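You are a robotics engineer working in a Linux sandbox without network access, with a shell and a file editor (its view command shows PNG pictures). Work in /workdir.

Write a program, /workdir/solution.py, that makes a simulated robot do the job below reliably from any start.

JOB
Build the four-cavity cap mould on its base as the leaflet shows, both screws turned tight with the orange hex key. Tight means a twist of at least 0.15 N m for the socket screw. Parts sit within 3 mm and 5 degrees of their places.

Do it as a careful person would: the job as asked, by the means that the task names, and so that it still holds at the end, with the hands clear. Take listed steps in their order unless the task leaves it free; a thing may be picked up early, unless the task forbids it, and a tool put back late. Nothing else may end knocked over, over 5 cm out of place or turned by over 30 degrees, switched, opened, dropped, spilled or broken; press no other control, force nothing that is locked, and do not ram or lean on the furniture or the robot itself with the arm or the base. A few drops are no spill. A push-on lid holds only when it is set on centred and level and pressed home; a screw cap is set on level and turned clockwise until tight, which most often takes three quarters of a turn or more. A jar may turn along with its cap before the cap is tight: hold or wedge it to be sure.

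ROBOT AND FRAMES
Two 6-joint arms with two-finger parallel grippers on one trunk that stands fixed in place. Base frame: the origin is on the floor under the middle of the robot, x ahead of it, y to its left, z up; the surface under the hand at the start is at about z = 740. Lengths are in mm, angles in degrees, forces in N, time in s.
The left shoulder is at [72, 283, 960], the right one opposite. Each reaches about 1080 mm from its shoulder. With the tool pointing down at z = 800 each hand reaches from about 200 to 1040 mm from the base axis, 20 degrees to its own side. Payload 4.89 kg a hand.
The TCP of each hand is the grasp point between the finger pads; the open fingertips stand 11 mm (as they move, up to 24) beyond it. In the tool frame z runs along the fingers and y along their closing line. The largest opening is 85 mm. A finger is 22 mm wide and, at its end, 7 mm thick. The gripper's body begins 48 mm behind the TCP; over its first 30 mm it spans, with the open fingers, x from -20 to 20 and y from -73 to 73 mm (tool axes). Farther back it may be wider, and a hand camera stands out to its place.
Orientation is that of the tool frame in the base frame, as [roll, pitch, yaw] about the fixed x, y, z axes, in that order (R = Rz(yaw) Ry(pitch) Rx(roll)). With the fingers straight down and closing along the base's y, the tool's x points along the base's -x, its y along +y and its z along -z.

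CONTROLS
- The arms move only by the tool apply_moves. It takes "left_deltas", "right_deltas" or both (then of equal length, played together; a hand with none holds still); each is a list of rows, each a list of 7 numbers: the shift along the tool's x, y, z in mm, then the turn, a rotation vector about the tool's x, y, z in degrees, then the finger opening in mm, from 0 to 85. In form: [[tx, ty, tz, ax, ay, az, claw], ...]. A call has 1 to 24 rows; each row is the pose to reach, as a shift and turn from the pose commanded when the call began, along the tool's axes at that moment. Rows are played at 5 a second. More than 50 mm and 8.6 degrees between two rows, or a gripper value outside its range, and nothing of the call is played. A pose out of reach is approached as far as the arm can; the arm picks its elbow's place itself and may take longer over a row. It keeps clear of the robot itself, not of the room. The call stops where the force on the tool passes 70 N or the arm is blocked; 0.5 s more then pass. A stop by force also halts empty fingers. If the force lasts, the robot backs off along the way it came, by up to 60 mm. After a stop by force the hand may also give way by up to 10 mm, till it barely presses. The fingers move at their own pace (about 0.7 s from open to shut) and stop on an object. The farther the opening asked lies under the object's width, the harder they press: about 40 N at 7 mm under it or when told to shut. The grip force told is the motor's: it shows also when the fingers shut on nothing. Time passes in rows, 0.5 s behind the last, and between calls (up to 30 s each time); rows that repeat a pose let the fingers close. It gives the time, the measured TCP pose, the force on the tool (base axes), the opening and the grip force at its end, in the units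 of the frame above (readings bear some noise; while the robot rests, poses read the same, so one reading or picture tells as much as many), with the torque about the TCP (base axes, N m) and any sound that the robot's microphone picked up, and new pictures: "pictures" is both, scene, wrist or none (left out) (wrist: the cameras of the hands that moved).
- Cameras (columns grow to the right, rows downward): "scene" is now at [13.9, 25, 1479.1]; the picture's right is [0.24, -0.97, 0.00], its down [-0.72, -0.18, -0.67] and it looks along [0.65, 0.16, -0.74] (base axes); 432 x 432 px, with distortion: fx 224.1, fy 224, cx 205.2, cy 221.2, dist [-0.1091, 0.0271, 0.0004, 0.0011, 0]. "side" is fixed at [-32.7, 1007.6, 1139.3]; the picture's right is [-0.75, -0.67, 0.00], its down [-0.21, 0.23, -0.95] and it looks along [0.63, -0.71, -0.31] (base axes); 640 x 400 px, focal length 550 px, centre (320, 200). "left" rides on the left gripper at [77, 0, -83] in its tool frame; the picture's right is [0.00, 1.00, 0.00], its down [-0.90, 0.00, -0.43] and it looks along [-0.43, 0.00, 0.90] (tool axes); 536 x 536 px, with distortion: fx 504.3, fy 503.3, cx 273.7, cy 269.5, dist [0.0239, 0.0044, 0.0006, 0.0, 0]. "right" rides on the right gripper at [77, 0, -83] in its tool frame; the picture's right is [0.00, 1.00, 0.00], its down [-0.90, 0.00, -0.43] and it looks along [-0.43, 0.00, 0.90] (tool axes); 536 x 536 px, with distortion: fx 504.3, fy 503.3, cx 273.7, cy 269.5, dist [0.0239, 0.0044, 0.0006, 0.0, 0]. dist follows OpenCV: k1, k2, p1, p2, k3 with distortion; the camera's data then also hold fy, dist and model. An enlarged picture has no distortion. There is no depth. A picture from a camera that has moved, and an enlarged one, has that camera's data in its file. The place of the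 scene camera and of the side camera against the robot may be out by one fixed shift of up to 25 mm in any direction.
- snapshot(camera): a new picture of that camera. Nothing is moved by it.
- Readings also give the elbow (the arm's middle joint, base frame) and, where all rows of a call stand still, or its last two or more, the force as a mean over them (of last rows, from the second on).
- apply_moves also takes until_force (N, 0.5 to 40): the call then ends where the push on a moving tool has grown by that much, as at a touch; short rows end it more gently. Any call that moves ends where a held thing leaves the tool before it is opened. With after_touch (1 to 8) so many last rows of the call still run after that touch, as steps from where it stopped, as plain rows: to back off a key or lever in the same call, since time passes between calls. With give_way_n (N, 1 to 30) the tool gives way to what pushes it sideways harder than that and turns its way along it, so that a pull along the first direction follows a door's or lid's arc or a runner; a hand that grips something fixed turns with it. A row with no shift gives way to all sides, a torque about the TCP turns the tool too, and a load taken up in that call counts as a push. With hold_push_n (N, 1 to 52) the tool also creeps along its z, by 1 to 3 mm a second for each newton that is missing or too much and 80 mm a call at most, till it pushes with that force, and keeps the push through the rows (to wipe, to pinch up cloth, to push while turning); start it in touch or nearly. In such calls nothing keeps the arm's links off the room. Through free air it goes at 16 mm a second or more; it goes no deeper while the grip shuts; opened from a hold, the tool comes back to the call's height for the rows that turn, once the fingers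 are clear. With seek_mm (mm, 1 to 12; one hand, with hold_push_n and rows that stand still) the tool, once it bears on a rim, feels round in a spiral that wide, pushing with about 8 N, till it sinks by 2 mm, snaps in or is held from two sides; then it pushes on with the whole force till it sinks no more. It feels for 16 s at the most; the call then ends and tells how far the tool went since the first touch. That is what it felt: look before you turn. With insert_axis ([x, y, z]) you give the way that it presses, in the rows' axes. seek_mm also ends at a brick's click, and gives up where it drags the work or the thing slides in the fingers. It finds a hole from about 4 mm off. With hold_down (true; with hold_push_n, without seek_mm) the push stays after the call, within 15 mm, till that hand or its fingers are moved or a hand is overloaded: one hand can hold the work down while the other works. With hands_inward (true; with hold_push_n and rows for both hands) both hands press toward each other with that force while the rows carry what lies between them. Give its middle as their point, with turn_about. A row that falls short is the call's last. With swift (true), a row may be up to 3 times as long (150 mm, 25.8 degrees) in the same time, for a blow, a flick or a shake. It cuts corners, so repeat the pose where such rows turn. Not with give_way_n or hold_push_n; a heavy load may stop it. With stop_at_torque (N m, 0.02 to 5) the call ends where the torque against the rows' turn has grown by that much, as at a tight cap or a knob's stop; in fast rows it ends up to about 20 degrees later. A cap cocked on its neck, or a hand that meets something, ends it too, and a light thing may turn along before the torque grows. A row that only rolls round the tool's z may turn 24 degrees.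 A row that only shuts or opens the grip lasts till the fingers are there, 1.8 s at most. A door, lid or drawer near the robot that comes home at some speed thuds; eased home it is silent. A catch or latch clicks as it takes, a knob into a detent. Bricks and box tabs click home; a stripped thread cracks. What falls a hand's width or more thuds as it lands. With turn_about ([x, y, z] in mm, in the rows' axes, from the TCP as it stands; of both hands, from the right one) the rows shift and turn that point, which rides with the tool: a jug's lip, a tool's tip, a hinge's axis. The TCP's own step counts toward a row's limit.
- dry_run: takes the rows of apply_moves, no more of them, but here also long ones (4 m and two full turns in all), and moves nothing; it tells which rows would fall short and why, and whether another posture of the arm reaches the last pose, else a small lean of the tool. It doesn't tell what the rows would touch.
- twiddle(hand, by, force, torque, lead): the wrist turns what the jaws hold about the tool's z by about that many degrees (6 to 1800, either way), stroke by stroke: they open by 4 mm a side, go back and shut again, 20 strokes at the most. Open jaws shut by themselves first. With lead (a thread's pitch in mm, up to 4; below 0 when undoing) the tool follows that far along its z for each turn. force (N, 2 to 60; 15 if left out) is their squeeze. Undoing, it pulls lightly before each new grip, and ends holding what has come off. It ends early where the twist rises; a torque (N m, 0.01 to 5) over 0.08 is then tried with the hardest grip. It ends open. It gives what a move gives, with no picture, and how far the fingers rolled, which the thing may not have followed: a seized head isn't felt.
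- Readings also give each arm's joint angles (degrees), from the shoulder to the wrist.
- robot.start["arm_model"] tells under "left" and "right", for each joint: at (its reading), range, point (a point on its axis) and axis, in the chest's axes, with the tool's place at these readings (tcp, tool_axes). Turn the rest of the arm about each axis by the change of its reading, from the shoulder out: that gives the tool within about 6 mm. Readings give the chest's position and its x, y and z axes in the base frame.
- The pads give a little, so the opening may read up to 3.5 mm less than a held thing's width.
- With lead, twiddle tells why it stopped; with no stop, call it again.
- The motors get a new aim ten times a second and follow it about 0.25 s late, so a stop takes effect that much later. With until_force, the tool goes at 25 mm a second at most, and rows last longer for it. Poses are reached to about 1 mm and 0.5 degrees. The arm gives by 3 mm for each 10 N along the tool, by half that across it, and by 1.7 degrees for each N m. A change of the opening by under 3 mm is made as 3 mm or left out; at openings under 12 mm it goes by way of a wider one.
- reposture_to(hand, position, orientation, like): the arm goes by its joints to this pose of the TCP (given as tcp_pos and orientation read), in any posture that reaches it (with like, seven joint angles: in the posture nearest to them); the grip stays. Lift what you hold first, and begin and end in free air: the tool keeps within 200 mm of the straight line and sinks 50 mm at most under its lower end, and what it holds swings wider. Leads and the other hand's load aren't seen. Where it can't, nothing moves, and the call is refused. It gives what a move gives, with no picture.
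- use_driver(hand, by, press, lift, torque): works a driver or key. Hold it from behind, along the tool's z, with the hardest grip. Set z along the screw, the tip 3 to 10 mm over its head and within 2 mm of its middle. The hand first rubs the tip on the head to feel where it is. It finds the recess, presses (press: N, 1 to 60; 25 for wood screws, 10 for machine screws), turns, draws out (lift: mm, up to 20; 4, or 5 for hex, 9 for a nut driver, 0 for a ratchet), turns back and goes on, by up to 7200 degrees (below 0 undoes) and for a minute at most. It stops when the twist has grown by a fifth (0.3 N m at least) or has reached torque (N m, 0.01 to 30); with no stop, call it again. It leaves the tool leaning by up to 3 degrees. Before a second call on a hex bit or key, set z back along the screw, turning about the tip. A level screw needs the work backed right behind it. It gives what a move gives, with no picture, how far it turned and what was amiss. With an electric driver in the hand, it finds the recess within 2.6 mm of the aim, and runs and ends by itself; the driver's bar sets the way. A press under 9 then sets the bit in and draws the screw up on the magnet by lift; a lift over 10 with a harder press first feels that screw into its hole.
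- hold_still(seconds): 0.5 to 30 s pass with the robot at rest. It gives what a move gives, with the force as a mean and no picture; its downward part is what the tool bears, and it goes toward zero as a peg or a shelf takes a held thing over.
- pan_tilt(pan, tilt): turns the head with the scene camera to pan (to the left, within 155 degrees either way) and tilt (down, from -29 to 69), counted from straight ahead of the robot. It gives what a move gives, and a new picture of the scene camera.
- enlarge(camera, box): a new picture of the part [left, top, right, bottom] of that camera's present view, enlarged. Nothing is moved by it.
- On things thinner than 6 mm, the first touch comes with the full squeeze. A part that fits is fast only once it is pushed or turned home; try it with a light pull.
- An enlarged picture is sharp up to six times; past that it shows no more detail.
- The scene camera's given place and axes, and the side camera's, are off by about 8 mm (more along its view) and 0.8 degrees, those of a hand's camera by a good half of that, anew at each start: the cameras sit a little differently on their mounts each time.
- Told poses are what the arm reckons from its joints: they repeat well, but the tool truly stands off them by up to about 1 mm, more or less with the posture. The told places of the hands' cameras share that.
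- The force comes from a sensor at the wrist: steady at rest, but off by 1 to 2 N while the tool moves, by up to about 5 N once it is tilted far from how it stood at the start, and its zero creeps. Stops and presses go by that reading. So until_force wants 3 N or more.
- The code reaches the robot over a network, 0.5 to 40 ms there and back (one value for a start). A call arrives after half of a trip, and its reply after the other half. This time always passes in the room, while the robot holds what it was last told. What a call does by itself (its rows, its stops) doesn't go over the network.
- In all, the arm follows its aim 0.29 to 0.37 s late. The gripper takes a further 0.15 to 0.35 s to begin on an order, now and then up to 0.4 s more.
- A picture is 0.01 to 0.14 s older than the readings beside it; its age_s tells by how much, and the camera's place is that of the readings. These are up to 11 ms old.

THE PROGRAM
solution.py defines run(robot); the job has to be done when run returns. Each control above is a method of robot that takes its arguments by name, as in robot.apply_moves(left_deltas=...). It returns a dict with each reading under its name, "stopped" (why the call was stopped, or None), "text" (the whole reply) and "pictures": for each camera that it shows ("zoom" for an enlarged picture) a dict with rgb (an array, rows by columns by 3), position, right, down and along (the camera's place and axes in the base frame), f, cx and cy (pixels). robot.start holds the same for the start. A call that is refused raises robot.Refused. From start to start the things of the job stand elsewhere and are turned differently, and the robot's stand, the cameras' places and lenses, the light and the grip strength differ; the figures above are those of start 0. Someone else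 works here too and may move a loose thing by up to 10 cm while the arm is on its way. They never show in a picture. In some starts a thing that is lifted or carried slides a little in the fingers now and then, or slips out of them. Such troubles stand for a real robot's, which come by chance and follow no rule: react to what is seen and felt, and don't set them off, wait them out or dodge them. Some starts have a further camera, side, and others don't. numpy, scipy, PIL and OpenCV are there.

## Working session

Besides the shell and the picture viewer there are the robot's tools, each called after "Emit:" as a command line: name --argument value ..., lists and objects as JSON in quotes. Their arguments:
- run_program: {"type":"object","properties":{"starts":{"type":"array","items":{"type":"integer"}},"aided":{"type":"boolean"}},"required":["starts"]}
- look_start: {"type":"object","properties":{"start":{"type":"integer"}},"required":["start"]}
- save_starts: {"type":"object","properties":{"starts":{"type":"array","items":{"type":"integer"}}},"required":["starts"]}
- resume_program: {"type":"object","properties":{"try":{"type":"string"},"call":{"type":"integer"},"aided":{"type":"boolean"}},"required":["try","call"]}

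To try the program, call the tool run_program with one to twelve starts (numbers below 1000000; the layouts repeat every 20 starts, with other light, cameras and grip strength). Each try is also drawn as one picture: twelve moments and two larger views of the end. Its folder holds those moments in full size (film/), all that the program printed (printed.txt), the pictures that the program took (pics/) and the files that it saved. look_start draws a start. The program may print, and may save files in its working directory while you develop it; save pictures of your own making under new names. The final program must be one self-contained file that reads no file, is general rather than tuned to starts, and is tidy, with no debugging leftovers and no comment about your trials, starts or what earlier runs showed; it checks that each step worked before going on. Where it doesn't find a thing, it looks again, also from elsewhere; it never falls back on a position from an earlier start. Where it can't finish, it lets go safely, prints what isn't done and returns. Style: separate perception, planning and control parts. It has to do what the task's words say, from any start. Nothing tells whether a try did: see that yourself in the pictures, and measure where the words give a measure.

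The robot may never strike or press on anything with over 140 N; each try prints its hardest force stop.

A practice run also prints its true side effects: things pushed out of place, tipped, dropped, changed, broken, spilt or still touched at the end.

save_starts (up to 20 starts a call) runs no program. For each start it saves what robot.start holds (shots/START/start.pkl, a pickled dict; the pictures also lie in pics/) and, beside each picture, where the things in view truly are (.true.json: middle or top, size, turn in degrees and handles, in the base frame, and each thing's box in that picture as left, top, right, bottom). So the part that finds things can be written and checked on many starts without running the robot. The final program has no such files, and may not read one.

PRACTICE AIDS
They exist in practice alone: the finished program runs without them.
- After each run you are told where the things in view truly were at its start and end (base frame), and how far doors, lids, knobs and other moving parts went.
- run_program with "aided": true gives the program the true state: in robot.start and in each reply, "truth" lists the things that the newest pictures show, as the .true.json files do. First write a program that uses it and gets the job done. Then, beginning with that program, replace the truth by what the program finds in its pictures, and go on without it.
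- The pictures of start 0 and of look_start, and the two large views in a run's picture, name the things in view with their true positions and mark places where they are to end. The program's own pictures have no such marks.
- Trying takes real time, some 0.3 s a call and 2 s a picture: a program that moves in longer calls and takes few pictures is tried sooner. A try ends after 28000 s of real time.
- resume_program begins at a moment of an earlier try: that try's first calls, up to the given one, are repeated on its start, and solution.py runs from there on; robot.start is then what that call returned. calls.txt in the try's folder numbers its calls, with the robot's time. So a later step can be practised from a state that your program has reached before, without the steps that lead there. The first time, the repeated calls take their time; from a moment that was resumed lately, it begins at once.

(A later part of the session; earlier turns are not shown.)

```bash
cd /workdir && cat src/30_perception.py
```

```text
# ======================================================================================
# Perception
# ======================================================================================

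# log(red / green) and log(blue / green) of each colour, less those of the table's wood.
TINTS = np.array([[0, 0], [-0.25, 0.41], [0.25, -0.55], [-1.05, 1.1], [1.5, 0.3]], np.float32)
FAINT_EDGE = 0.07  # the contrast at which an edge counts half


def sample(image, pixels, interpolation=cv2.INTER_LINEAR):
    grid = np.clip(pixels, -1, 4096).astype(np.float32).reshape(len(pixels), -1, 2)
    values = cv2.remap(image, grid, None, interpolation, borderMode=cv2.BORDER_REPLICATE)
    return values.reshape(pixels.shape[:-1] + image.shape[2:])


def tones(rgb, blur, floor):
    """Brightness, redness and blueness of each pixel, on a log scale."""
    red, green, blue = cv2.split(np.log(cv2.GaussianBlur(rgb.astype(np.float32), (0, 0), blur) + floor))
    return cv2.merge([green, red - green, blue - green])


def told_pose(picture):
    pose = shift(*picture["position"])
    left, _, right = np.linalg.svd(np.c_[picture["right"], picture["down"], picture["along"]])
    pose[:3, :3] = left @ right
    return pose


class Camera:
    """A hand's camera: how it sits on its mount, and the tint in which it shows the table."""

    def __init__(self):
        self.mount, self.calibrated, self.wood = np.eye(4), False, None

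    def learn_wood(self, views):
        tints = np.vstack([tones(view.rgb, 1.0, 6)[::4, ::4, 1:].reshape(-1, 2) for view in views])
        warmth = tints[:, 0] - tints[:, 1]
        self.wood = np.median(tints[(warmth > 0.35) & (warmth < 1.0)], axis=0)


class View:
    """One picture of a hand's camera."""

    def __init__(self, picture, camera, opening):
        self.rgb, self.camera, self.opening = np.asarray(picture["rgb"], np.uint8), camera, opening
        self.told = told_pose(picture)
        self.tool = self.told @ inverse(CAMERA)
        self.focal = np.array([picture["f"], picture.get("fy", picture["f"])])
        self.centre = np.array([picture["cx"], picture["cy"]]) - 0.5
        self.distortion = picture.get("dist", np.zeros(5))
        self.size = np.array(self.rgb.shape[1::-1])

    @property
    def pose(self):
        return self.told @ self.camera.mount

    @property
    def eye(self):
        return self.pose[:3, 3]

    def project(self, points):
        local = apply(inverse(self.pose), points)
        x, y = np.moveaxis(local[..., :2] / np.maximum(local[..., 2:], 1.0), -1, 0)
        k1, k2, p1, p2, k3 = self.distortion
        square = np.minimum(x * x + y * y, 1.0)
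        gain = 1 + square * (k1 + square * (k2 + square * k3)) + 2 * (p1 * y + p2 * x)
        return np.stack([x * gain + p2 * square, y * gain + p1 * square], -1) * self.focal + self.centre

    def pixel_size(self, point):
        return max(apply(inverse(self.pose), point)[2], 50.0) / self.focal[0]

    def frames(self, points):
        pixels = self.project(points)
        return ((pixels > 3) & (pixels < self.size - 4)).all(-1)

    def on_level(self, pixel, height):
        """The point at this height that a pixel shows."""
        ray = self.pose[:3, :3] @ np.r_[(pixel - self.centre) / self.focal, 1]
        return self.eye + ray * (self.eye[2] - height) / max(-ray[2], 0.4)

    @property
    def beside_fingers(self):
        mask = np.ones(self.rgb.shape[:2], np.uint8)
        margin = 3 if self.camera.calibrated else 40
        for side in (-1, 1):
            sections = self.project(apply(self.tool, finger_sections(self.opening, side)))
            for first, second in zip(sections, sections[1:]):
                hull = cv2.convexHull(np.vstack([first, second]).astype(np.int32))
                cv2.fillConvexPoly(mask, hull, 0)
                cv2.polylines(mask, [hull], True, 0, margin)
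        return mask

    def shows(self, points):
        """Which points lie in the picture and not behind the fingers."""
        return self.frames(points) & (sample(self.beside_fingers, self.project(points), cv2.INTER_NEAREST) > 0)

    @cached_property
    def colours(self):
        tone = tones(self.rgb, 0.7, 6)
        labels = length(tone[:, :, None, 1:] - self.camera.wood - TINTS).argmin(-1).astype(np.uint8)
        brightness = tone[..., 0]
        usual = np.median(brightness[labels == WOOD] if np.mean(labels == WOOD) > 0.05 else brightness)
        labels[(labels <= STEEL) & (brightness < usual - 0.95)] = BLACK
        return labels

    def colours_at(self, points):
        return sample(self.colours, self.project(points), cv2.INTER_NEAREST)


@lru_cache(maxsize=6)
def slopes(view, blur):
    """The picture's gradients, scaled so that a step reads as its contrast."""
    tone = tones(view.rgb, blur, 15) * np.float32([0.7, 1.2, 1.0])
    return [cv2.Sobel(tone, -1, dx, 1 - dx, scale=np.hypot(blur, 1.0) * 2.5 / 8) for dx in (1, 0)]


def edge_contrast(view, pixels, normals, blur):
    """The squared contrast across and along an edge that is thought to run through these pixels."""
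    by_x, by_y = (sample(image, pixels) for image in slopes(view, blur))
    nx, ny = normals[..., :1].astype(np.float32), normals[..., 1:].astype(np.float32)
    return ((by_x * nx + by_y * ny) ** 2).sum(-1), ((by_x * ny - by_y * nx) ** 2).sum(-1)


def edge_likeness(across, along):
    return across / (across + 6 * along + FAINT_EDGE**2)


def edge_pixels(view, edges):
    pixels = view.project(edges[:, 0])
    directions = unit(view.project(edges[:, 0] + 0.1 * edges[:, 1]) - pixels)
    return pixels, directions[:, ::-1] * [1, -1]


def carried(edges, move):
    return np.stack([apply(move, edges[:, 0]), edges[:, 1] @ move[:3, :3].T], axis=1)


def unhidden(points, eye, things):
    """Which points have none of the things between them and the eye."""
    reaches = np.cumsum(np.minimum(0.6 * 1.25 ** np.arange(36), 5.0))
    rays = points[:, None] + unit(eye - points)[:, None] * reaches[:, None]
    free = np.ones(len(points), bool)
    for thing in things:
        free[free] = (thing.distance(rays[free], 0.0) > -0.12).all(1)
    return free


def visible_edges(view, things, others=(), held=False):
    edges = np.vstack([carried(thing.shape.edges(apply(inverse(thing.pose), view.eye)), thing.pose)
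                       for thing in things])
    edges = edges[view.frames(edges[:, 0]) if held else view.shows(edges[:, 0])]
    return edges[unhidden(edges[:, 0], view.eye, [*things, *others])]


def match_edges(view, edges, band):
    """For each model edge point: the nearest picture edge within a band, its normal, a weight."""
    pixels, normals = edge_pixels(view, edges)
    offsets = np.arange(-np.ceil(2 * band), np.ceil(2 * band) + 1) / 2
    across, along = edge_contrast(view, pixels[:, None] + offsets[:, None] * normals[:, None], normals[:, None], 0.8)
    before, here, after = across[:, :-2], across[:, 1:-1], across[:, 2:]
    merit = edge_likeness(here, along[:, 1:-1]) * ((here >= before) & (here > after))
    best = np.arange(len(edges)), (merit * here**0.1 * np.exp(-((offsets[1:-1] / band) ** 2))).argmax(1)
    peak = (before[best] - after[best]) / np.minimum(before[best] - 2 * here[best] + after[best], -1e-9)
    found = offsets[1:-1][best[1]] + np.clip(peak, -1, 1) / 4
    return pixels + found[:, None] * normals, normals, merit[best] ** 2


@dataclass
class Fit:
    """A rigid move that lays the model on the picture, and the share of its edges found there."""

    move: np.ndarray
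    support: float = 0.0
    count: int = 0


class Locator:
    """Finds things that stay together in a view, within a leeway about the axes of a pivot."""

    def __init__(self, view, things, pivot, leeway, others=(), held=False):
        self.view, self.things, self.others, self.held = view, things, others, held
        self.pivot, self.leeway = pivot, np.array(leeway, float)
        self.pixel = view.pixel_size(pivot[:3, 3])
        self.grain = max(0.8, 1.5 * self.pixel, self.leeway[:3].max() / 9)

    def best(self):
        fits = [(self.refined(step), step) for step in [np.zeros(6), *self.likely_steps()]]
        return max(fits, key=lambda pair: pair[0].support - 0.01 * pair[1].any())[0]

    def move(self, step):
        return self.pivot @ motion(step) @ inverse(self.pivot)

    def edges(self, step):
        moved = [Thing(thing.shape, self.move(step) @ thing.pose) for thing in self.things]
        return visible_edges(self.view, moved, self.others, self.held)

    def grids(self, points):
        """The shifts and the turns to try: each axis spaced by what it alone changes in the picture."""
        axes = np.flatnonzero(self.leeway > 0.5)
        flows = [(self.view.project(apply(self.move(np.eye(6)[axis]), points)) - self.view.project(points)).ravel()
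                 for axis in axes]
        own_flows = np.abs(np.diag(np.linalg.qr(np.transpose(flows), mode="r"))) / np.sqrt(len(points))
        values = [[0.0]] * 6
        for axis, flow in zip(axes, own_flows):
            spacing = min(8.0, self.grain / self.pixel / max(flow, 1e-6))
            count = np.round(self.leeway[axis] / spacing - 0.2)
            values[axis] = np.arange(-count, count + 1) * spacing
        return np.array(list(product(*values[:3]))), np.array(list(product(*values[3:])))

    def likely_steps(self, wanted=4):
        """Tries a grid of shifts and turns against the blurred picture."""
        edges = self.edges(np.zeros(6))
        if len(edges) < 12:
            return []
        shifts, rotations = self.grids(edges[:, 0])
        blur, ranked = round(max(0.8, 0.45 * self.grain / self.pixel), 1), []
        for rotation in rotations:
            step = np.r_[0, 0, 0, rotation]
            trial = self.edges(step) if length(rotation) > 6 else carried(edges, self.move(step))
            trial = trial[:: 1 + len(trial) // 200]
            if len(trial) >= 12:
                pixels = self.view.project(trial[:, 0] + (shifts @ self.pivot[:3, :3].T)[:, None])
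                normals = edge_pixels(self.view, trial)[1]
                scores = edge_likeness(*edge_contrast(self.view, pixels, normals, blur)).mean(1)
                for _ in range(2):
                    top = scores.argmax()
                    ranked.append((scores[top], np.r_[shifts[top], rotation]))
                    scores[length(shifts - shifts[top]) < 2.1 * self.grain] = 0
        return [step for score, step in sorted(ranked, key=lambda pair: -pair[0])[:wanted] if score and step.any()]

    def refined(self, step):
        """Draws the model onto the nearest edges, by robust least squares."""
        edges = self.edges(step)
        if len(edges) < 12:
            return Fit(np.eye(4))
        edges = carried(edges, inverse(self.move(step)))
        noise = np.hypot(0.3, 0.15 / self.pixel)
        stiffness = np.diag(np.maximum(self.leeway / 2, 1e-4) ** -2)
        for band in np.maximum(np.array([1.5, 1.2, 0.9, 0.7, 0.7]) * self.grain / self.pixel, 2.0):
            targets, normals, weights = match_edges(self.view, carried(edges, self.move(step)), band)

            def misses(trial):
                return ((self.view.project(apply(self.move(trial), edges[:, 0])) - targets) * normals).sum(1)

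            miss = misses(step)
            slope = np.array([misses(step + 0.01 * axis) - miss for axis in np.eye(6)]).T / 0.01
            for _ in range(3):
                trust = weights / (1 + (miss / max(1.2, band / 3)) ** 2) * 30 / len(edges) / noise**2
                change = np.linalg.solve(slope.T * trust @ slope + stiffness, -slope.T * trust @ miss - stiffness @ step)
                step, miss = step + change, miss + slope @ change
        pixels, normals = edge_pixels(self.view, carried(edges, self.move(step)))
        blur = round(max(0.8, 0.2 / self.pixel), 1)
        support = edge_likeness(*edge_contrast(self.view, pixels, normals, blur)).mean()
        return Fit(self.move(step), float(support), len(edges))


def face_share(view, thing, colour):
    """How much of the thing's top face shows a colour."""
    low, high = thing.shape.bounds
    flat = np.array(list(product(np.linspace(low[0], high[0], 25), np.linspace(low[1], high[1], 25))))
    flat = flat[thing.shape.on_top_face(flat)]
    points = apply(thing.pose, np.c_[flat, np.full(len(flat), high[2])])
    points = points[view.shows(points)]
    return np.mean(view.colours_at(points) == colour) if len(points) else 0.0


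class Plan:
    """The views laid together on one level plane, as seen from straight above."""

    def __init__(self, views, height, cell):
        reached = [view.on_level(view.size * corner, height)[:2] for view in views for corner in product((0, 1), repeat=2)]
        low, high = np.min(reached, axis=0), np.max(reached, axis=0)
        xs, ys = np.meshgrid(np.arange(low[0], high[0], cell), np.arange(low[1], high[1], cell))
        self.points = np.dstack([xs, ys, np.full(xs.shape, height)])
        self.layers = [np.where(view.shows(self.points), view.colours_at(self.points), 255) for view in views]
        self.covers = np.sum([layer != 255 for layer in self.layers], axis=0)

    def share(self, colour):
        votes = np.sum([layer == colour for layer in self.layers], axis=0)
        return (votes / np.maximum(self.covers, 1)).astype(np.float32)


def colour_patches(views, shape, table, wanted):
    """Poses at which a patch of the shape's colour has about the outline of its top."""
    cell = 1.5 if shape.round else 4.0
    plan = Plan(views, table + shape.height, cell)
    own, seen = plan.share(shape.colour), (plan.covers > 0).astype(np.float32)
    steps = np.arange(-(half := int((length(shape.bounds[1, :2]) + 20) / cell)), half + 1) * cell
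    best, best_yaw = np.zeros_like(own), np.zeros_like(own)

    def mean(image, region):
        return cv2.filter2D(image, -1, np.float32(region / region.sum()), borderType=cv2.BORDER_CONSTANT)

    for yaw in [0] if shape.round else range(0, 180, 3):
        flat = np.dstack(np.meshgrid(steps, steps)) @ turn(z=yaw)[:2, :2]
        face, beyond = shape.on_top_face(flat), shape.beyond_outline(flat)
        around = (beyond > 1.5 * cell) & (beyond < 4.5 * cell)
        score = mean(own, face) / np.maximum(mean(seen, face), 0.7)
        score *= mean(seen - own, around) / np.maximum(mean(seen, around), 0.7)
        best_yaw[score > best] = yaw
        best = np.maximum(best, score)
    poses = []
    while len(poses) < wanted and best.max() > 0.3:
        top = np.unravel_index(best.argmax(), best.shape)
        poses.append(level([*plan.points[top][:2], table], best_yaw[top]))
        best[length(plan.points - plan.points[top]) < max(14.0, 0.3 * shape.bounds[1, 0])] = 0
    return poses


def colour_share(view, thing, colour):
    """How much of a thing on the table shows a colour."""
    if thing.upright:
        return face_share(view, thing, colour)
    points = np.linspace(thing.pose[:3, 3], thing.top, 12)[1:-1]
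    return np.mean(view.shows(points) & (view.colours_at(points) == colour))


def on_table(view, things, reach, others=(), any_way_round=False):
    """Fits things that stand on the table together. An uncalibrated camera needs more leeway."""
    first, slack = things[0], 0.0 if view.camera.calibrated else 1.0
    lying = abs(first.tilt - 90) < 30
    yaw = (180 if any_way_round else 3 * reach) if lying else 0 if first.shape.round else reach / 4
    pivot = first.pose if first.upright else level(first.middle)
    return Locator(view, things, pivot, [reach, reach, 18 * slack, slack / 2, slack / 2, yaw], others).best()


def wood_share(view, thing, table):
    """How much of the table just around the thing shows as bare wood."""
    frame = level([*thing.pose[:2, 3], table], bearing(thing.pose[:2, 1]) - 90)
    corners = apply(inverse(frame) @ thing.pose, list(product(*thing.shape.bounds.T)))[:, :2]
    low, high = corners.min(0), corners.max(0)
    flat = np.array(list(product(*np.linspace(low - 14, high + 14, 12).T)))
    rim = flat[np.maximum(low - flat, flat - high).max(1) > 13]
    points = apply(frame, np.c_[rim, np.zeros(len(rim))])
    points = points[view.shows(points)]
    return np.mean(view.colours_at(points) == WOOD) if len(points) else 0.0


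def sighting(views, things, table, others=()):
    """Checks a supposed group of things. Gives a merit, and its first thing where the views show it."""
    counts, merits, found = [], [], []
    for view in views:
        fit = on_table(view, things, 12.0, others, any_way_round=True)
        if fit.count >= 25:
            first = moved(things, fit.move)[0]
            ray = first.top - view.eye
            foot = first.pose[:3, 3] + ray * (things[0].top - first.top)[2] / ray[2]
            colour = 1.0 if first.shape is LEAFLET else colour_share(view, first, first.shape.colour)
            counts.append(fit.count)
            merits.append(fit.support * min(1.0, colour / 0.5) * min(1.0, wood_share(view, first, table) / 0.35))
            found.append(Thing(first.shape, level(foot, bearing(first.pose[:2, 0]))) if first.upright else first)
    if not found:
        return 0.0, things[0]
    return np.average(merits, weights=counts), found[np.argmax(np.multiply(counts, merits))]


def leaflet_poses(views, table):
    """Poses at which red spots lie as the rings printed on the leaflet do."""
    plan = Plan(views, table + PRINTED_RINGS[:, 2].mean(), 2.0)
    count, labels = cv2.connectedComponents(cv2.dilate(np.uint8(plan.share(RED) > 0), np.ones((3, 3))))
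    spots = np.array([plan.points[labels == label].mean(0) for label in range(1, count)])
    rings, poses = PRINTED_RINGS * [1, 1, 0], []
    for first, last in permutations(spots, 2):
        pose = level([*first[:2], table], bearing(last - first) - bearing(rings[2] - rings[0])) @ shift(*-rings[0])
        if all(length((spots - ring)[:, :2]).min() < 22 for ring in apply(pose, rings)):
            poses.append(pose)
    return poses


def large_candidates(views, group, table):
    shape, own = group[0].shape, moved(group, inverse(group[0].pose))
    if shape is LEAFLET:
        poses = leaflet_poses(views, table)
    else:
        markers = {shape, [thing.shape for thing in group if thing.shape.holes and not thing.shape.round][-1]}
        poses = [pose @ turn(z=yaw) for marker in markers for pose in colour_patches(views, marker, table, 4)
                 for yaw in ((0, 180) if len(group) > 1 else (0,))]
    return [sighting(views, moved(own, pose), table) for pose in poses]


def silhouettes(view, things):
    mask = np.zeros(view.rgb.shape[:2], np.uint8)
    for thing in things:
        for solid in thing.shape.solids:
            pixels = view.project(apply(thing.pose, np.vstack(solid.edges(1000 * UP))[:, 0]))
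            cv2.fillConvexPoly(mask, cv2.convexHull(np.clip(pixels, -9999, 9999).astype(np.int32)), 1)
    return cv2.dilate(mask, np.ones((5, 5))) > 0


class Blots:
    """The blots of one colour in a view that no known thing accounts for."""

    def __init__(self, view, colour, known):
        mask = np.uint8((view.colours == colour) & ~silhouettes(view, known)) & view.beside_fingers
        _, self.labels, stats, self.middles = cv2.connectedComponentsWithStats(
            cv2.morphologyEx(mask, cv2.MORPH_CLOSE, np.ones((5, 5))))
        self.view, self.areas = view, stats[:, cv2.CC_STAT_AREA]

    def poses(self, thing, table):
        """Where the thing would lie if it made one of the blots of about its size."""
        for index in 1 + np.argsort(-self.areas[1:])[:6]:
            spot = self.view.on_level(self.middles[index], table + thing.middle[2])
            if 0.4 < self.areas[index] * self.view.pixel_size(spot) ** 2 / thing.shape.radius / thing.shape.height < 6:
                yield level([*spot[:2], table]) @ thing.pose

    def explained_by(self, thing):
        """How much of the blot behind it a supposed thing covers."""
        covered = np.bincount(self.labels[silhouettes(self.view, [thing])], minlength=len(self.areas))
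        covered[0] = 0
        return covered.max() / self.areas[covered.argmax()]


def small_candidates(view, shape, table, others):
    def sightings(poses):
        return [sighting([view], [Thing(shape, pose)], table, others) for pose in poses
                if not any(overlap(Thing(shape, pose), other) for other in others)]

    standing = sightings(colour_patches([view], shape, table, 10))
    if not view.camera.calibrated:
        return [(merit - 0.15, thing) for merit, thing in standing]
    blots = Blots(view, shape.colour, others)
    toppled = sightings(pose for stance in shape.toppled for pose in blots.poses(Thing(shape, stance), table))
    return [(merit * blots.explained_by(thing), thing) for merit, thing in standing + toppled]


def overlap(a, b):
    """Whether two supposed things claim the same spot of the table."""
    def within(first, second):
        low, high = second.shape.bounds
        spot = apply(inverse(second.pose), [*first.middle[:2], second.middle[2]])
        return ((spot > low) & (spot < high)).all()

    return within(a, b) or within(b, a) or length((a.middle - b.middle)[:2]) < 17


def discover(views, lost, table, known):
    """Looks on the table for the lost groups. Gives those that it finds, moved to where they are."""
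    found = []
    for small in (False, True):
        candidates = []
        for shape, group in {group[0].shape: group for group in lost if group[0].shape.round == small}.items():
            if small:
                candidates += members(small_candidates(view, shape, table, known + members(found)) for view in views)
            else:
                candidates += large_candidates(views, group, table)
        for merit, first in sorted(candidates, key=lambda entry: -entry[0]):
            wanted = [group for group in lost if group[0].shape is first.shape and group not in found]
            taken = any(overlap(first, other) for other in known + members(found))
            if wanted and merit > 0.4 and not taken:
                move_things(wanted[0], first.pose @ inverse(wanted[0][0].pose))
                found.append(wanted[0])
    return found


def calibrate(camera, views, things):
    """Finds how the camera sits on its mount, so that all views agree on where the things are.

    Gives the move that brings each thing to its place; all share one rise, that of the table.
    """
    def moves(values):
        return [thing.pose @ level([x, y, values[6]], yaw) @ inverse(thing.pose)
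                for thing, (x, y, yaw) in zip(things, values[7:].reshape(-1, 3))]

    def misses(values):
        camera.mount, placed = motion(values[:6]), moves(values)
        return np.concatenate([values / spread] + [
            weights * ((view.project(apply(placed[index], points)) - targets) * normals).sum(1)
            for view, index, points, targets, normals, weights in matches])

    spread = np.r_[[30.0] * 3, [3.0] * 3, 3.0, np.ravel([[60, 60, 0.01 if t.shape.round else 10] for t in things])]
    values = np.zeros(len(spread))
    for reach in (14.0, 2.0):
        matches = []
        placed = [Thing(thing.shape, move @ thing.pose) for thing, move in zip(things, moves(values))]
        for view, (index, thing) in product(views, enumerate(placed)):
            others = [other for other in placed if other is not thing]
            fit = on_table(view, [thing], reach, others)
            if fit.count >= 40 and fit.support > 0.4:
                edges = visible_edges(view, moved([thing], fit.move), others)
                targets, normals, weights = match_edges(view, edges, 2.5)
                points = apply(things[index].pose @ inverse(fit.move @ thing.pose), edges[:, 0])
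                matches.append((view, index, points, targets, normals, np.sqrt(weights * 50 / len(edges))))
        values = least_squares(misses, values, loss="soft_l1", f_scale=0.3, x_scale="jac", max_nfev=15).x
        camera.mount, camera.calibrated = motion(values[:6]), True
    return moves(values)
```

```bash
cd /workdir && cat src/40_planning.py src/50_control.py
```

```text
# ======================================================================================
# Planning
# ======================================================================================

ROW_SHIFT, ROW_TURN = 42.0, 8.0  # the longest step between two poses of a path
JOINT_RANGES = np.array([[-170, 170], [-95, 112], [-180, 180], [12, 164], [-66, 273], [-170, 170], [-175, 175]])


class Mishap(Exception):
    """A step did not work out."""


@dataclass(frozen=True)
class Posture:
    """One arm with its wrist folded one way. Flipped, it reaches nearer to its own axis."""

    side: str
    flipped: bool = False

    @property
    def outward(self):
        return 1.0 if self.side == "left" else -1.0

    @property
    def root(self):
        return np.array([60.0, 420.0 * self.outward, 960.0])

    def wrist(self, tool):
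        """The azimuth of the arm's plane and the end of the forearm."""
        centre = apply(tool, [0, 0, -242.0])
        spread = max(length((centre - self.root)[:2]), 134.0)
        azimuth = bearing(centre - self.root) + self.outward * np.degrees(np.arcsin(134.0 / spread))
        link = unit(np.cross(tool[:3, 2], turn(z=azimuth)[:3, 1])) * (-1 if self.flipped else 1)
        return azimuth, link, centre - 100.0 * link

    def housings(self, tool):
        """The middles of the two wrist joints next to the forearm."""
        azimuth, _, forearm_end = self.wrist(tool)
        return forearm_end, forearm_end + 127.0 * self.outward * turn(z=azimuth)[:3, 1]

    def joints(self, tool):
        azimuth, link, forearm_end = self.wrist(tool)
        ahead, across = turn(z=azimuth)[:3, :2].T
        x, z = (forearm_end - self.root) @ ahead, (forearm_end - self.root)[2]
        elbow = np.arccos(np.clip((x * x + z * z - 425**2 - 392**2) / (2 * 425 * 392), -1, 1))
        shoulder = np.arctan2(x, z) - np.arctan2(392 * np.sin(elbow), 425 + 392 * np.cos(elbow))
        pitch = np.degrees(shoulder + elbow + np.arctan2(link[2], link @ ahead))
        yaw = np.degrees(np.arccos(self.outward * tool[:3, 2] @ across)) * (-1 if self.flipped else 1)
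        roll = self.outward * bearing(-link @ tool[:3, :2])
        return np.array([-self.outward * azimuth, np.degrees(shoulder), 0.0, np.degrees(elbow),
                         wrap(pitch - 104) + 104, wrap(180 - yaw), roll])

    def slack(self, tool):
        """How many degrees the joint nearest to its end has left; below 0 the pose is out of reach."""
        joints = self.joints(tool)
        return min((joints - JOINT_RANGES[:, 0]).min(), (JOINT_RANGES[:, 1] - joints).min())

    def heading_for(self, position, roll):
        """The heading at which the last joint reads roll, the tool pointing down."""
        return self.wrist(tool_down(position, 0))[0] + self.outward * roll + (180 if self.flipped else 0)

    def above(self, pose):
        return tool_down(pose[:3, 3] + 30 * UP, self.heading_for(pose[:3, 3], 0.0))

    def around(self, radius, azimuth, height, roll=0.0):
        """A pose so far from the arm's axis and so many degrees to its own side."""
        position = [*(self.root + radius * turn(z=self.outward * azimuth)[:3, 0])[:2], height]
        return tool_down(position, self.heading_for(position, roll))

    def sweep(self, start, goal):
        """A path round the arm's axis, the hand turning the way that its last joint allows."""
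        ends = []
        for tool in (start, goal):
            lean, heading = lean_and_heading(tool)
            offset = tool[:3, 3] - self.root
            usual = self.wrist(tool)[0] + self.outward * self.joints(tool)[6] + (180 if self.flipped else 0)
            ends.append([length(offset[:2]), bearing(offset), offset[2], usual + wrap(heading - usual), *lean])
        change = np.abs(np.subtract(*ends))
        arc = np.radians(change[1]) * max(ends[0][0], ends[1][0])
        rows = int(1 + max(length([change[0], arc, change[2]]) / ROW_SHIFT, (change[3] + length(change[4:])) / ROW_TURN))
        return [shift(*self.root + apply(turn(z=angle), [radius, 0, z])) @ turn(*lean) @ tool_down([0, 0, 0], heading)
                for radius, angle, z, heading, *lean in np.linspace(*ends, rows + 1)]


POSTURES = {Posture("left"): 0.0, Posture("right"): 1.5, Posture("left", True): 12.0, Posture("right", True): 13.0}


def straight(start, goal, row_shift=ROW_SHIFT):
    """The poses after the start on the straight way to the goal."""
    step = step_of(inverse(start) @ goal)
    rows = int(1 + max(length(step[:3]) / row_shift, length(step[3:]) / ROW_TURN))
    return [start @ motion(step * share) for share in np.arange(1, rows + 1) / rows]


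class Hand:
    """The room that a hand takes up, with what it holds: balls in the tool frame."""

    def __init__(self, posture, opening, held=None):
        self.posture = posture
        sections = np.concatenate([finger_sections(opening, side) for side in (-1, 1)], axis=1)
        points = [sections.reshape(-1, 3), ((sections[1:] + sections[:-1]) / 2).reshape(-1, 3)]
        if held:
            points.append(apply(held.pose, held.shape.edges(1000 * UP)[::3, 0]))
        points = np.vstack(points)
        body = [[80, 0, -98, 30], [0, -10, -110, 38], [0, 10, -110, 38], [0, 0, -150, 42], [0, 0, -195, 45], [0, 0, -242, 60]]
        self.balls = np.vstack([np.c_[points, np.zeros(len(points))], body])
        self.radii = np.r_[self.balls[:, 3], 55, 55]

    def centres(self, tools):
        return np.array([np.vstack([apply(tool, self.balls[:, :3]), *self.posture.housings(tool)]) for tool in tools])

    def room(self, tools, things, horizon=30.0):
        """The least gap to the things over all these poses of the tool."""
        centres = self.centres(tools)
        return min([horizon] + [(thing.distance(centres, horizon + 60) - self.radii).min() for thing in things])

    def lowest(self, tools):
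        return (self.centres(tools)[..., 2] - self.radii).min()

    def slack(self, tools):
        """The least slack of the joints; a centimetre of room from the resting arm counts as a degree."""
        resting_arm = Thing(PARKED_ARM, shift(195, -400 * self.posture.outward, 960))
        return min([self.room(tools, [resting_arm], 300) / 10] + [self.posture.slack(tool) for tool in tools])


@dataclass
class Grasp:
    posture: Posture
    hold: np.ndarray  # the pose of the thing in the tool frame
    spin: float  # of the hand about the thing's own axis
    opening: float
    cost: float

    def tool(self, pose):
        return pose @ turn(z=self.spin) @ inverse(self.hold)


def usual_holds(shape):
    """Poses of an upright thing in the tool frame: the plain one, then those for tight corners."""
    if shape.round:
        variants = [(0, 0), (4, 0), (-4, 0), (0, 12), (0, -12), (0, 24), (0, -24)]
    elif shape is KEY:  # leaning a little, so that the camera sees the tip past the handle
        variants = [(0, -3), (-10, -3)]
    else:
        variants = [(0, 0), (15, 0), (-15, 0)]
    return [inverse(shift(offset, 0, shape.grip_level + 0.19 * abs(tilt)) @ turn(y=180 + tilt)
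                    @ shift(z=-fingertips(shape.grip_width))) for offset, tilt in variants]


def holds_for(thing, table):
    """For a toppled thing the hand best leans toward its top, to lean less when it stands it up."""
    if thing.upright:
        return usual_holds(thing.shape)
    shape, holds = thing.shape, []
    height = apply(thing.pose, shape.waist)[2] - table
    for lean, camera_side in [(30, 0), (40, 0), (18, 0), *product((0, -20), (0, 180))]:
        depth = min(12.0, (height - 1.2 - 6 * np.sin(np.radians(abs(lean)))) / np.cos(np.radians(lean)))
        holds.append(inverse(shift(*shape.waist) @ turn(y=180 + thing.tilt - lean) @ shift(x=-5 * np.sign(lean))
                             @ turn(z=camera_side) @ shift(z=depth - fingertips(shape.grip_width))))
    return holds


def view_pose(target, heading, tilt, distance):
    """The tool pose from which the hand's camera has the target in the middle of its picture."""
    tool = tool_down([0, 0, 0], heading, tilt)
    return shift(*np.subtract(target, apply(tool @ CAMERA, [0, 0, distance]))) @ tool


def calibration_poses(posture, target, things):
    """Close views of a target from all round, the hand upright and leaning by turns."""
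    hand, poses = Hand(posture, WIDE_OPEN), []
    for roll, tilt in ((135, 22), (67, 0), (0, 22), (-67, 0), (-135, 22)):
        trials = [view_pose(target, posture.heading_for(target, roll), tilt, distance) for distance in range(190, 400, 30)]
        poses += [tool for tool in trials if posture.slack(tool) > 4 and hand.room([tool], things, 40) >= 40][:1]
    return poses


def overview_poses(hand, target, things):
    """Two views of the table around a target, from different sides."""
    poses = []
    for rolls in ((60, 120, 0), (-60, -120)):
        trials = [view_pose(target, hand.posture.heading_for(target, roll), 15, distance)
                  for distance in (330, 400, 270) for roll in rolls]
        poses += [tool for tool in trials if hand.slack([tool]) > 3 and hand.room([tool], things, 50) >= 50][:1]
    return poses


def lookout(hand, above, shape, things):
    """A pose beside the one above a seat, from which the camera sees past the held part."""
    asides = [above @ shift(x=-20)] if shape.round else [above @ shift(y=side * 65) for side in (-1, 1)]
    best = max(asides, key=lambda tool: min(hand.room([tool], things), 5 * hand.slack([tool])))
    while hand.room([best], things) < 12:
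        best = raised(best, 10)
    return best


def survey_poses(side, table, round_number):
    """High views of one half of the table; each further round looks from between the earlier ones."""
    spots = ([(620, -60), (330, -60), (360, -320), (620, -320)] if side == "right"
             else [(360, 620), (620, 600), (620, 260), (330, 260)])
    dx, dy, heading = [(0, 0, 0), (60, -110, 30), (90, 110, -30)][round_number % 3]
    return [view_pose([x + dx, y + dy, table], heading, 12 if x > 500 else 25, 515) for x, y in spots]


class Bench:
    """What is known of the table and of the things on it, and the ways of a hand among them."""

    def __init__(self):
        self.table = 740.0
        self.groups, self.lost = [], whole_kit()  # what a hand holds is in neither
        self.mould, self.holder = [next(group for group in self.lost if group[0].shape is shape)
                                   for shape in (BASE, HOLDER)]
        self.bare = np.zeros((0, 2))  # spots of the table with bare wood all around
        self.refused = []  # (posture, goal) of the moves that could not be made

    @property
    def things(self):
        return members(self.groups)

    def loose(self, shape):
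        return [thing for thing in self.things if thing.shape is shape and thing not in self.mould]

    def besides(self, *things):
        return [other for other in self.things if other not in things]

    def group_of(self, thing):
        return next(group for group in self.groups if thing in group)

    def take(self, thing):
        self.group_of(thing).remove(thing)
        self.groups = [group for group in self.groups if group]

    def add(self, thing, group):
        group.append(thing)
        if group not in self.groups:
            self.groups.append(group)

    def lose(self, group):
        if group in self.groups:
            self.groups.remove(group)
            self.lost.append(group)

    def update(self, views):
        """Gives up the things in whose place the views show bare wood, and looks for all that are lost."""
        for group in list(self.groups):
            if group[0].shape is not LEAFLET and any(
                    view.camera.calibrated and view.shows(group[0].top[None])[0]
                    and colour_share(view, group[0], WOOD) > 0.6 for view in views):
                self.lose(group)
        found = discover(views, self.lost, self.table, self.things)
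        self.groups, self.lost = self.groups + found, [group for group in self.lost if group not in found]

    def top_plate(self):
        return [thing for thing in self.mould if not thing.shape.round][-1]

    def seat_pose(self, seat):
        pose = self.top_plate().pose @ shift(x=seat.x)
        return level([*pose[:2, 3], self.table + seat.level], bearing(pose[:2, 0]))

    def tight_head(self, screw):
        """The top of a screw once it is tight."""
        base = self.mould[0].pose
        holes = [base @ shift(x, 0, BASE.height + RETAINER.height + SCREW_HEAD) for x in SCREW_XS]
        return min(holes, key=lambda hole: apart(hole, screw.pose))[:3, 3]

    def map_wood(self, views):
        plan = Plan(views, self.table, 5.0)
        reach = 5.0 * cv2.distanceTransform(np.uint8(plan.share(WOOD) > 0.4), cv2.DIST_L2, 5)
        self.bare = plan.points[::6, ::6, :2][reach[::6, ::6] > 35]

    def free_places(self, thing, near):
        """The thing at spots of the table with room for it and the fingers, the nearest first."""
        outline = apply(thing.pose, thing.shape.edges(1000 * UP)[::4, 0])
        spots = sorted(self.bare, key=lambda spot: length(spot - near[:2]))
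        for spot, yaw in product(spots, [0] if thing.shape.round and thing.upright else range(0, 360, 24)):
            pose = level([*spot, self.table], yaw)
            points = apply(pose, outline)
            if (length(points[:, None, :2] - self.bare).min(1).max() < 45
                    and all(other.distance(points, 22).min() >= 22 for other in self.things)):
                yield Thing(thing.shape, pose @ thing.pose)

    def resting_place(self, posture, held, near, takers):
        """Where and how to set a held part down, upright if the hold allows, for one of the takers."""
        for stance in [np.eye(4)] + held.shape.toppled[:1]:
            resting = Thing(held.shape, stance)
            for thing in self.free_places(resting, near) if abs(180 - held.tilt - resting.tilt) < 70 else []:
                placings = self.grasps(posture, thing, [held.pose])
                if placings and any(self.grasps(taker, thing, holds_for(thing, self.table)[:1]) for taker in takers):
                    return thing.pose, placings[0]
        raise Mishap(f"there is no free spot for the {held.shape.name}")

    def route(self, hand, start, goal):
        """Up, across well above the table and clear of all things, and down; None if there is no way."""
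        unplaced = [thing.shape.height + 20 for thing in members(self.lost)]
        for height in min(start[2, 3], goal[2, 3]) + np.arange(0, 400, 15):
            across = hand.posture.sweep(*[raised(tool, max(0, height - tool[2, 3])) for tool in (start, goal)])
            if (hand.lowest(across) >= self.table + max([65, *unplaced])
                    and hand.room(across, self.things) >= 22 and hand.slack(across) > 0):
                up = straight(start, across[0]) if height > start[2, 3] else []
                down = straight(across[-1], goal) if height > goal[2, 3] else []
                return up + across[1:] + down
        return None

    def grasps(self, posture, thing, holds, roll=0.0):
        """The ways for this arm to have its fingers round a thing, coming from above; the best first."""
        others, found = self.besides(thing), []
        for rank, (hold, gap) in enumerate(product(holds, (16, 8))):
            opening = thing.shape.grip_width + gap
            hand = Hand(posture, opening)
            for spin in range(0, 360, 15 if thing.shape.round else 180):
                grasp = Grasp(posture, hold, spin, opening, POSTURES[posture] + rank / 2)
                tool = grasp.tool(thing.pose)
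                slack = hand.slack([tool, raised(tool, 100 if posture.flipped else 170)])
                last_joint = posture.joints(tool)[6]
                if slack < 1.5 or abs(last_joint) > 163 or abs(tool[2, 1]) > 0.1 or hand.lowest([tool]) < self.table + 0.5:
                    continue
                room = hand.room([raised(tool, height) for height in (0, 15, 35, 60, 90)], others)
                if room > 0.8:
                    hidden = not unhidden(thing.top[None], apply(raised(tool, 60), CAMERA[:3, 3]), others)[0]
                    failures = sum(posture == by and apart(tool, goal) < 90 for by, goal in self.refused)
                    grasp.cost += 20 / room + 15 / slack + 20 * hidden + 15 * failures + abs(last_joint - roll) / 100
                    found.append(grasp)
            if any(grasp.cost < POSTURES[posture] + rank / 2 + 5 for grasp in found):
                break
        return sorted(found, key=lambda grasp: grasp.cost)


# ======================================================================================
# Control
# ======================================================================================


class Arm:
    """Moves one arm. Rows count from the pose last commanded, so that pose is kept track of."""

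    def __init__(self, robot, side):
        self.robot, self.side, self.reading = robot, side, robot.start
        self.camera, self.claw = Camera(), WIDE_OPEN
        self.bias, self.looks = np.zeros(3), 0  # how the readings stand off the poses told with pictures
        self.first_view = self.look()
        self.commanded, self.agreements = self.pose, 1

    def read(self, name):
        return np.array(self.reading[f"{self.side}_{name}"], float)

    @property
    def pose(self):
        pose = shift(*self.read("tcp_pos") + self.bias)
        pose[:3, :3] = Rotation.from_euler("xyz", self.read("orientation"), degrees=True).as_matrix()
        return pose

    @property
    def posture(self):
        return Posture(self.side, bool(self.read("joint angles")[5] < 0))

    @property
    def opening(self):
        return float(self.read("grip_width"))

    def play(self, poses, **options):
        """One call through these poses. Tells whether the last of them was reached."""
        rows = [[*map(float, step_of(inverse(self.commanded) @ pose)), float(self.claw)] for pose in poses]
        self.reading = self.robot.apply_moves(**{f"{self.side}_deltas": rows}, **options)
        miss = step_of(inverse(poses[-1]) @ self.pose)
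        on_track = length(miss[:3]) < 1.3 and length(miss[3:]) < 0.8 and not self.reading["stopped"]
        self.agreements = min(self.agreements + 1, 8) if on_track and "hold_push_n" not in options else 1
        self.commanded = poses[-1] @ motion(miss / self.agreements)
        return length(miss[:3]) < 6 and length(miss[3:]) < 3

    def follow(self, path, **options):
        """Along a path of any length, coming to rest at its end."""
        path = path + path[-1:]
        return all(self.play(path[first:first + 21], **options) for first in range(0, len(path), 21))

    def glide(self, goal, row_shift=25.0):
        return self.follow(straight(self.commanded, goal, row_shift))

    def feel(self, goal, force, row_shift):
        """Straight toward a pose, until it is reached or something is touched."""
        path = straight(self.commanded, goal, max(row_shift, length(goal[:3, 3] - self.commanded[:3, 3]) / 23))
        self.play(path, until_force=force)

    def seek(self, radius, force, direction):
        """Pushes, and feels round for the hole."""
        axis = [float(value) for value in direction @ self.commanded[:3, :3]]
        self.play([self.commanded] * 4, hold_push_n=force, seek_mm=radius, insert_axis=axis)

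    def set_claw(self, opening):
        self.claw = min(opening, WIDE_OPEN)
        self.play([self.commanded])

    def flip_wrist(self):
        """Changes to the other posture, the tool ending where it is."""
        like = Posture(self.side, not self.posture.flipped).joints(self.pose)
        self.reading = self.robot.reposture_to(hand=self.side, position=self.read("tcp_pos").tolist(),
                                               orientation=self.read("orientation").tolist(), like=like.tolist())
        self.commanded, self.agreements = self.pose, 1

    def view_of(self, picture):
        view = View(picture, self.camera, self.opening)
        self.looks += 1
        self.bias = self.bias + (view.tool - self.pose)[:3, 3] / self.looks
        return view

    def look(self):
        return self.view_of(self.robot.snapshot(camera=self.side)["pictures"][self.side])

    def look_closer(self, point, radius):
        """An enlarged view of what lies around a point."""
        view = self.first_view
        point = apply(view.tool @ inverse(self.pose), point)
        half = np.clip(radius / view.pixel_size(point), 45, view.size.min() / 2)
        middle = np.clip(view.project(point), half, view.size - half)
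        box = [int(value) for value in np.r_[middle - half, middle + half]]
        return self.view_of(self.robot.enlarge(camera=self.side, box=box)["pictures"]["zoom"])
```

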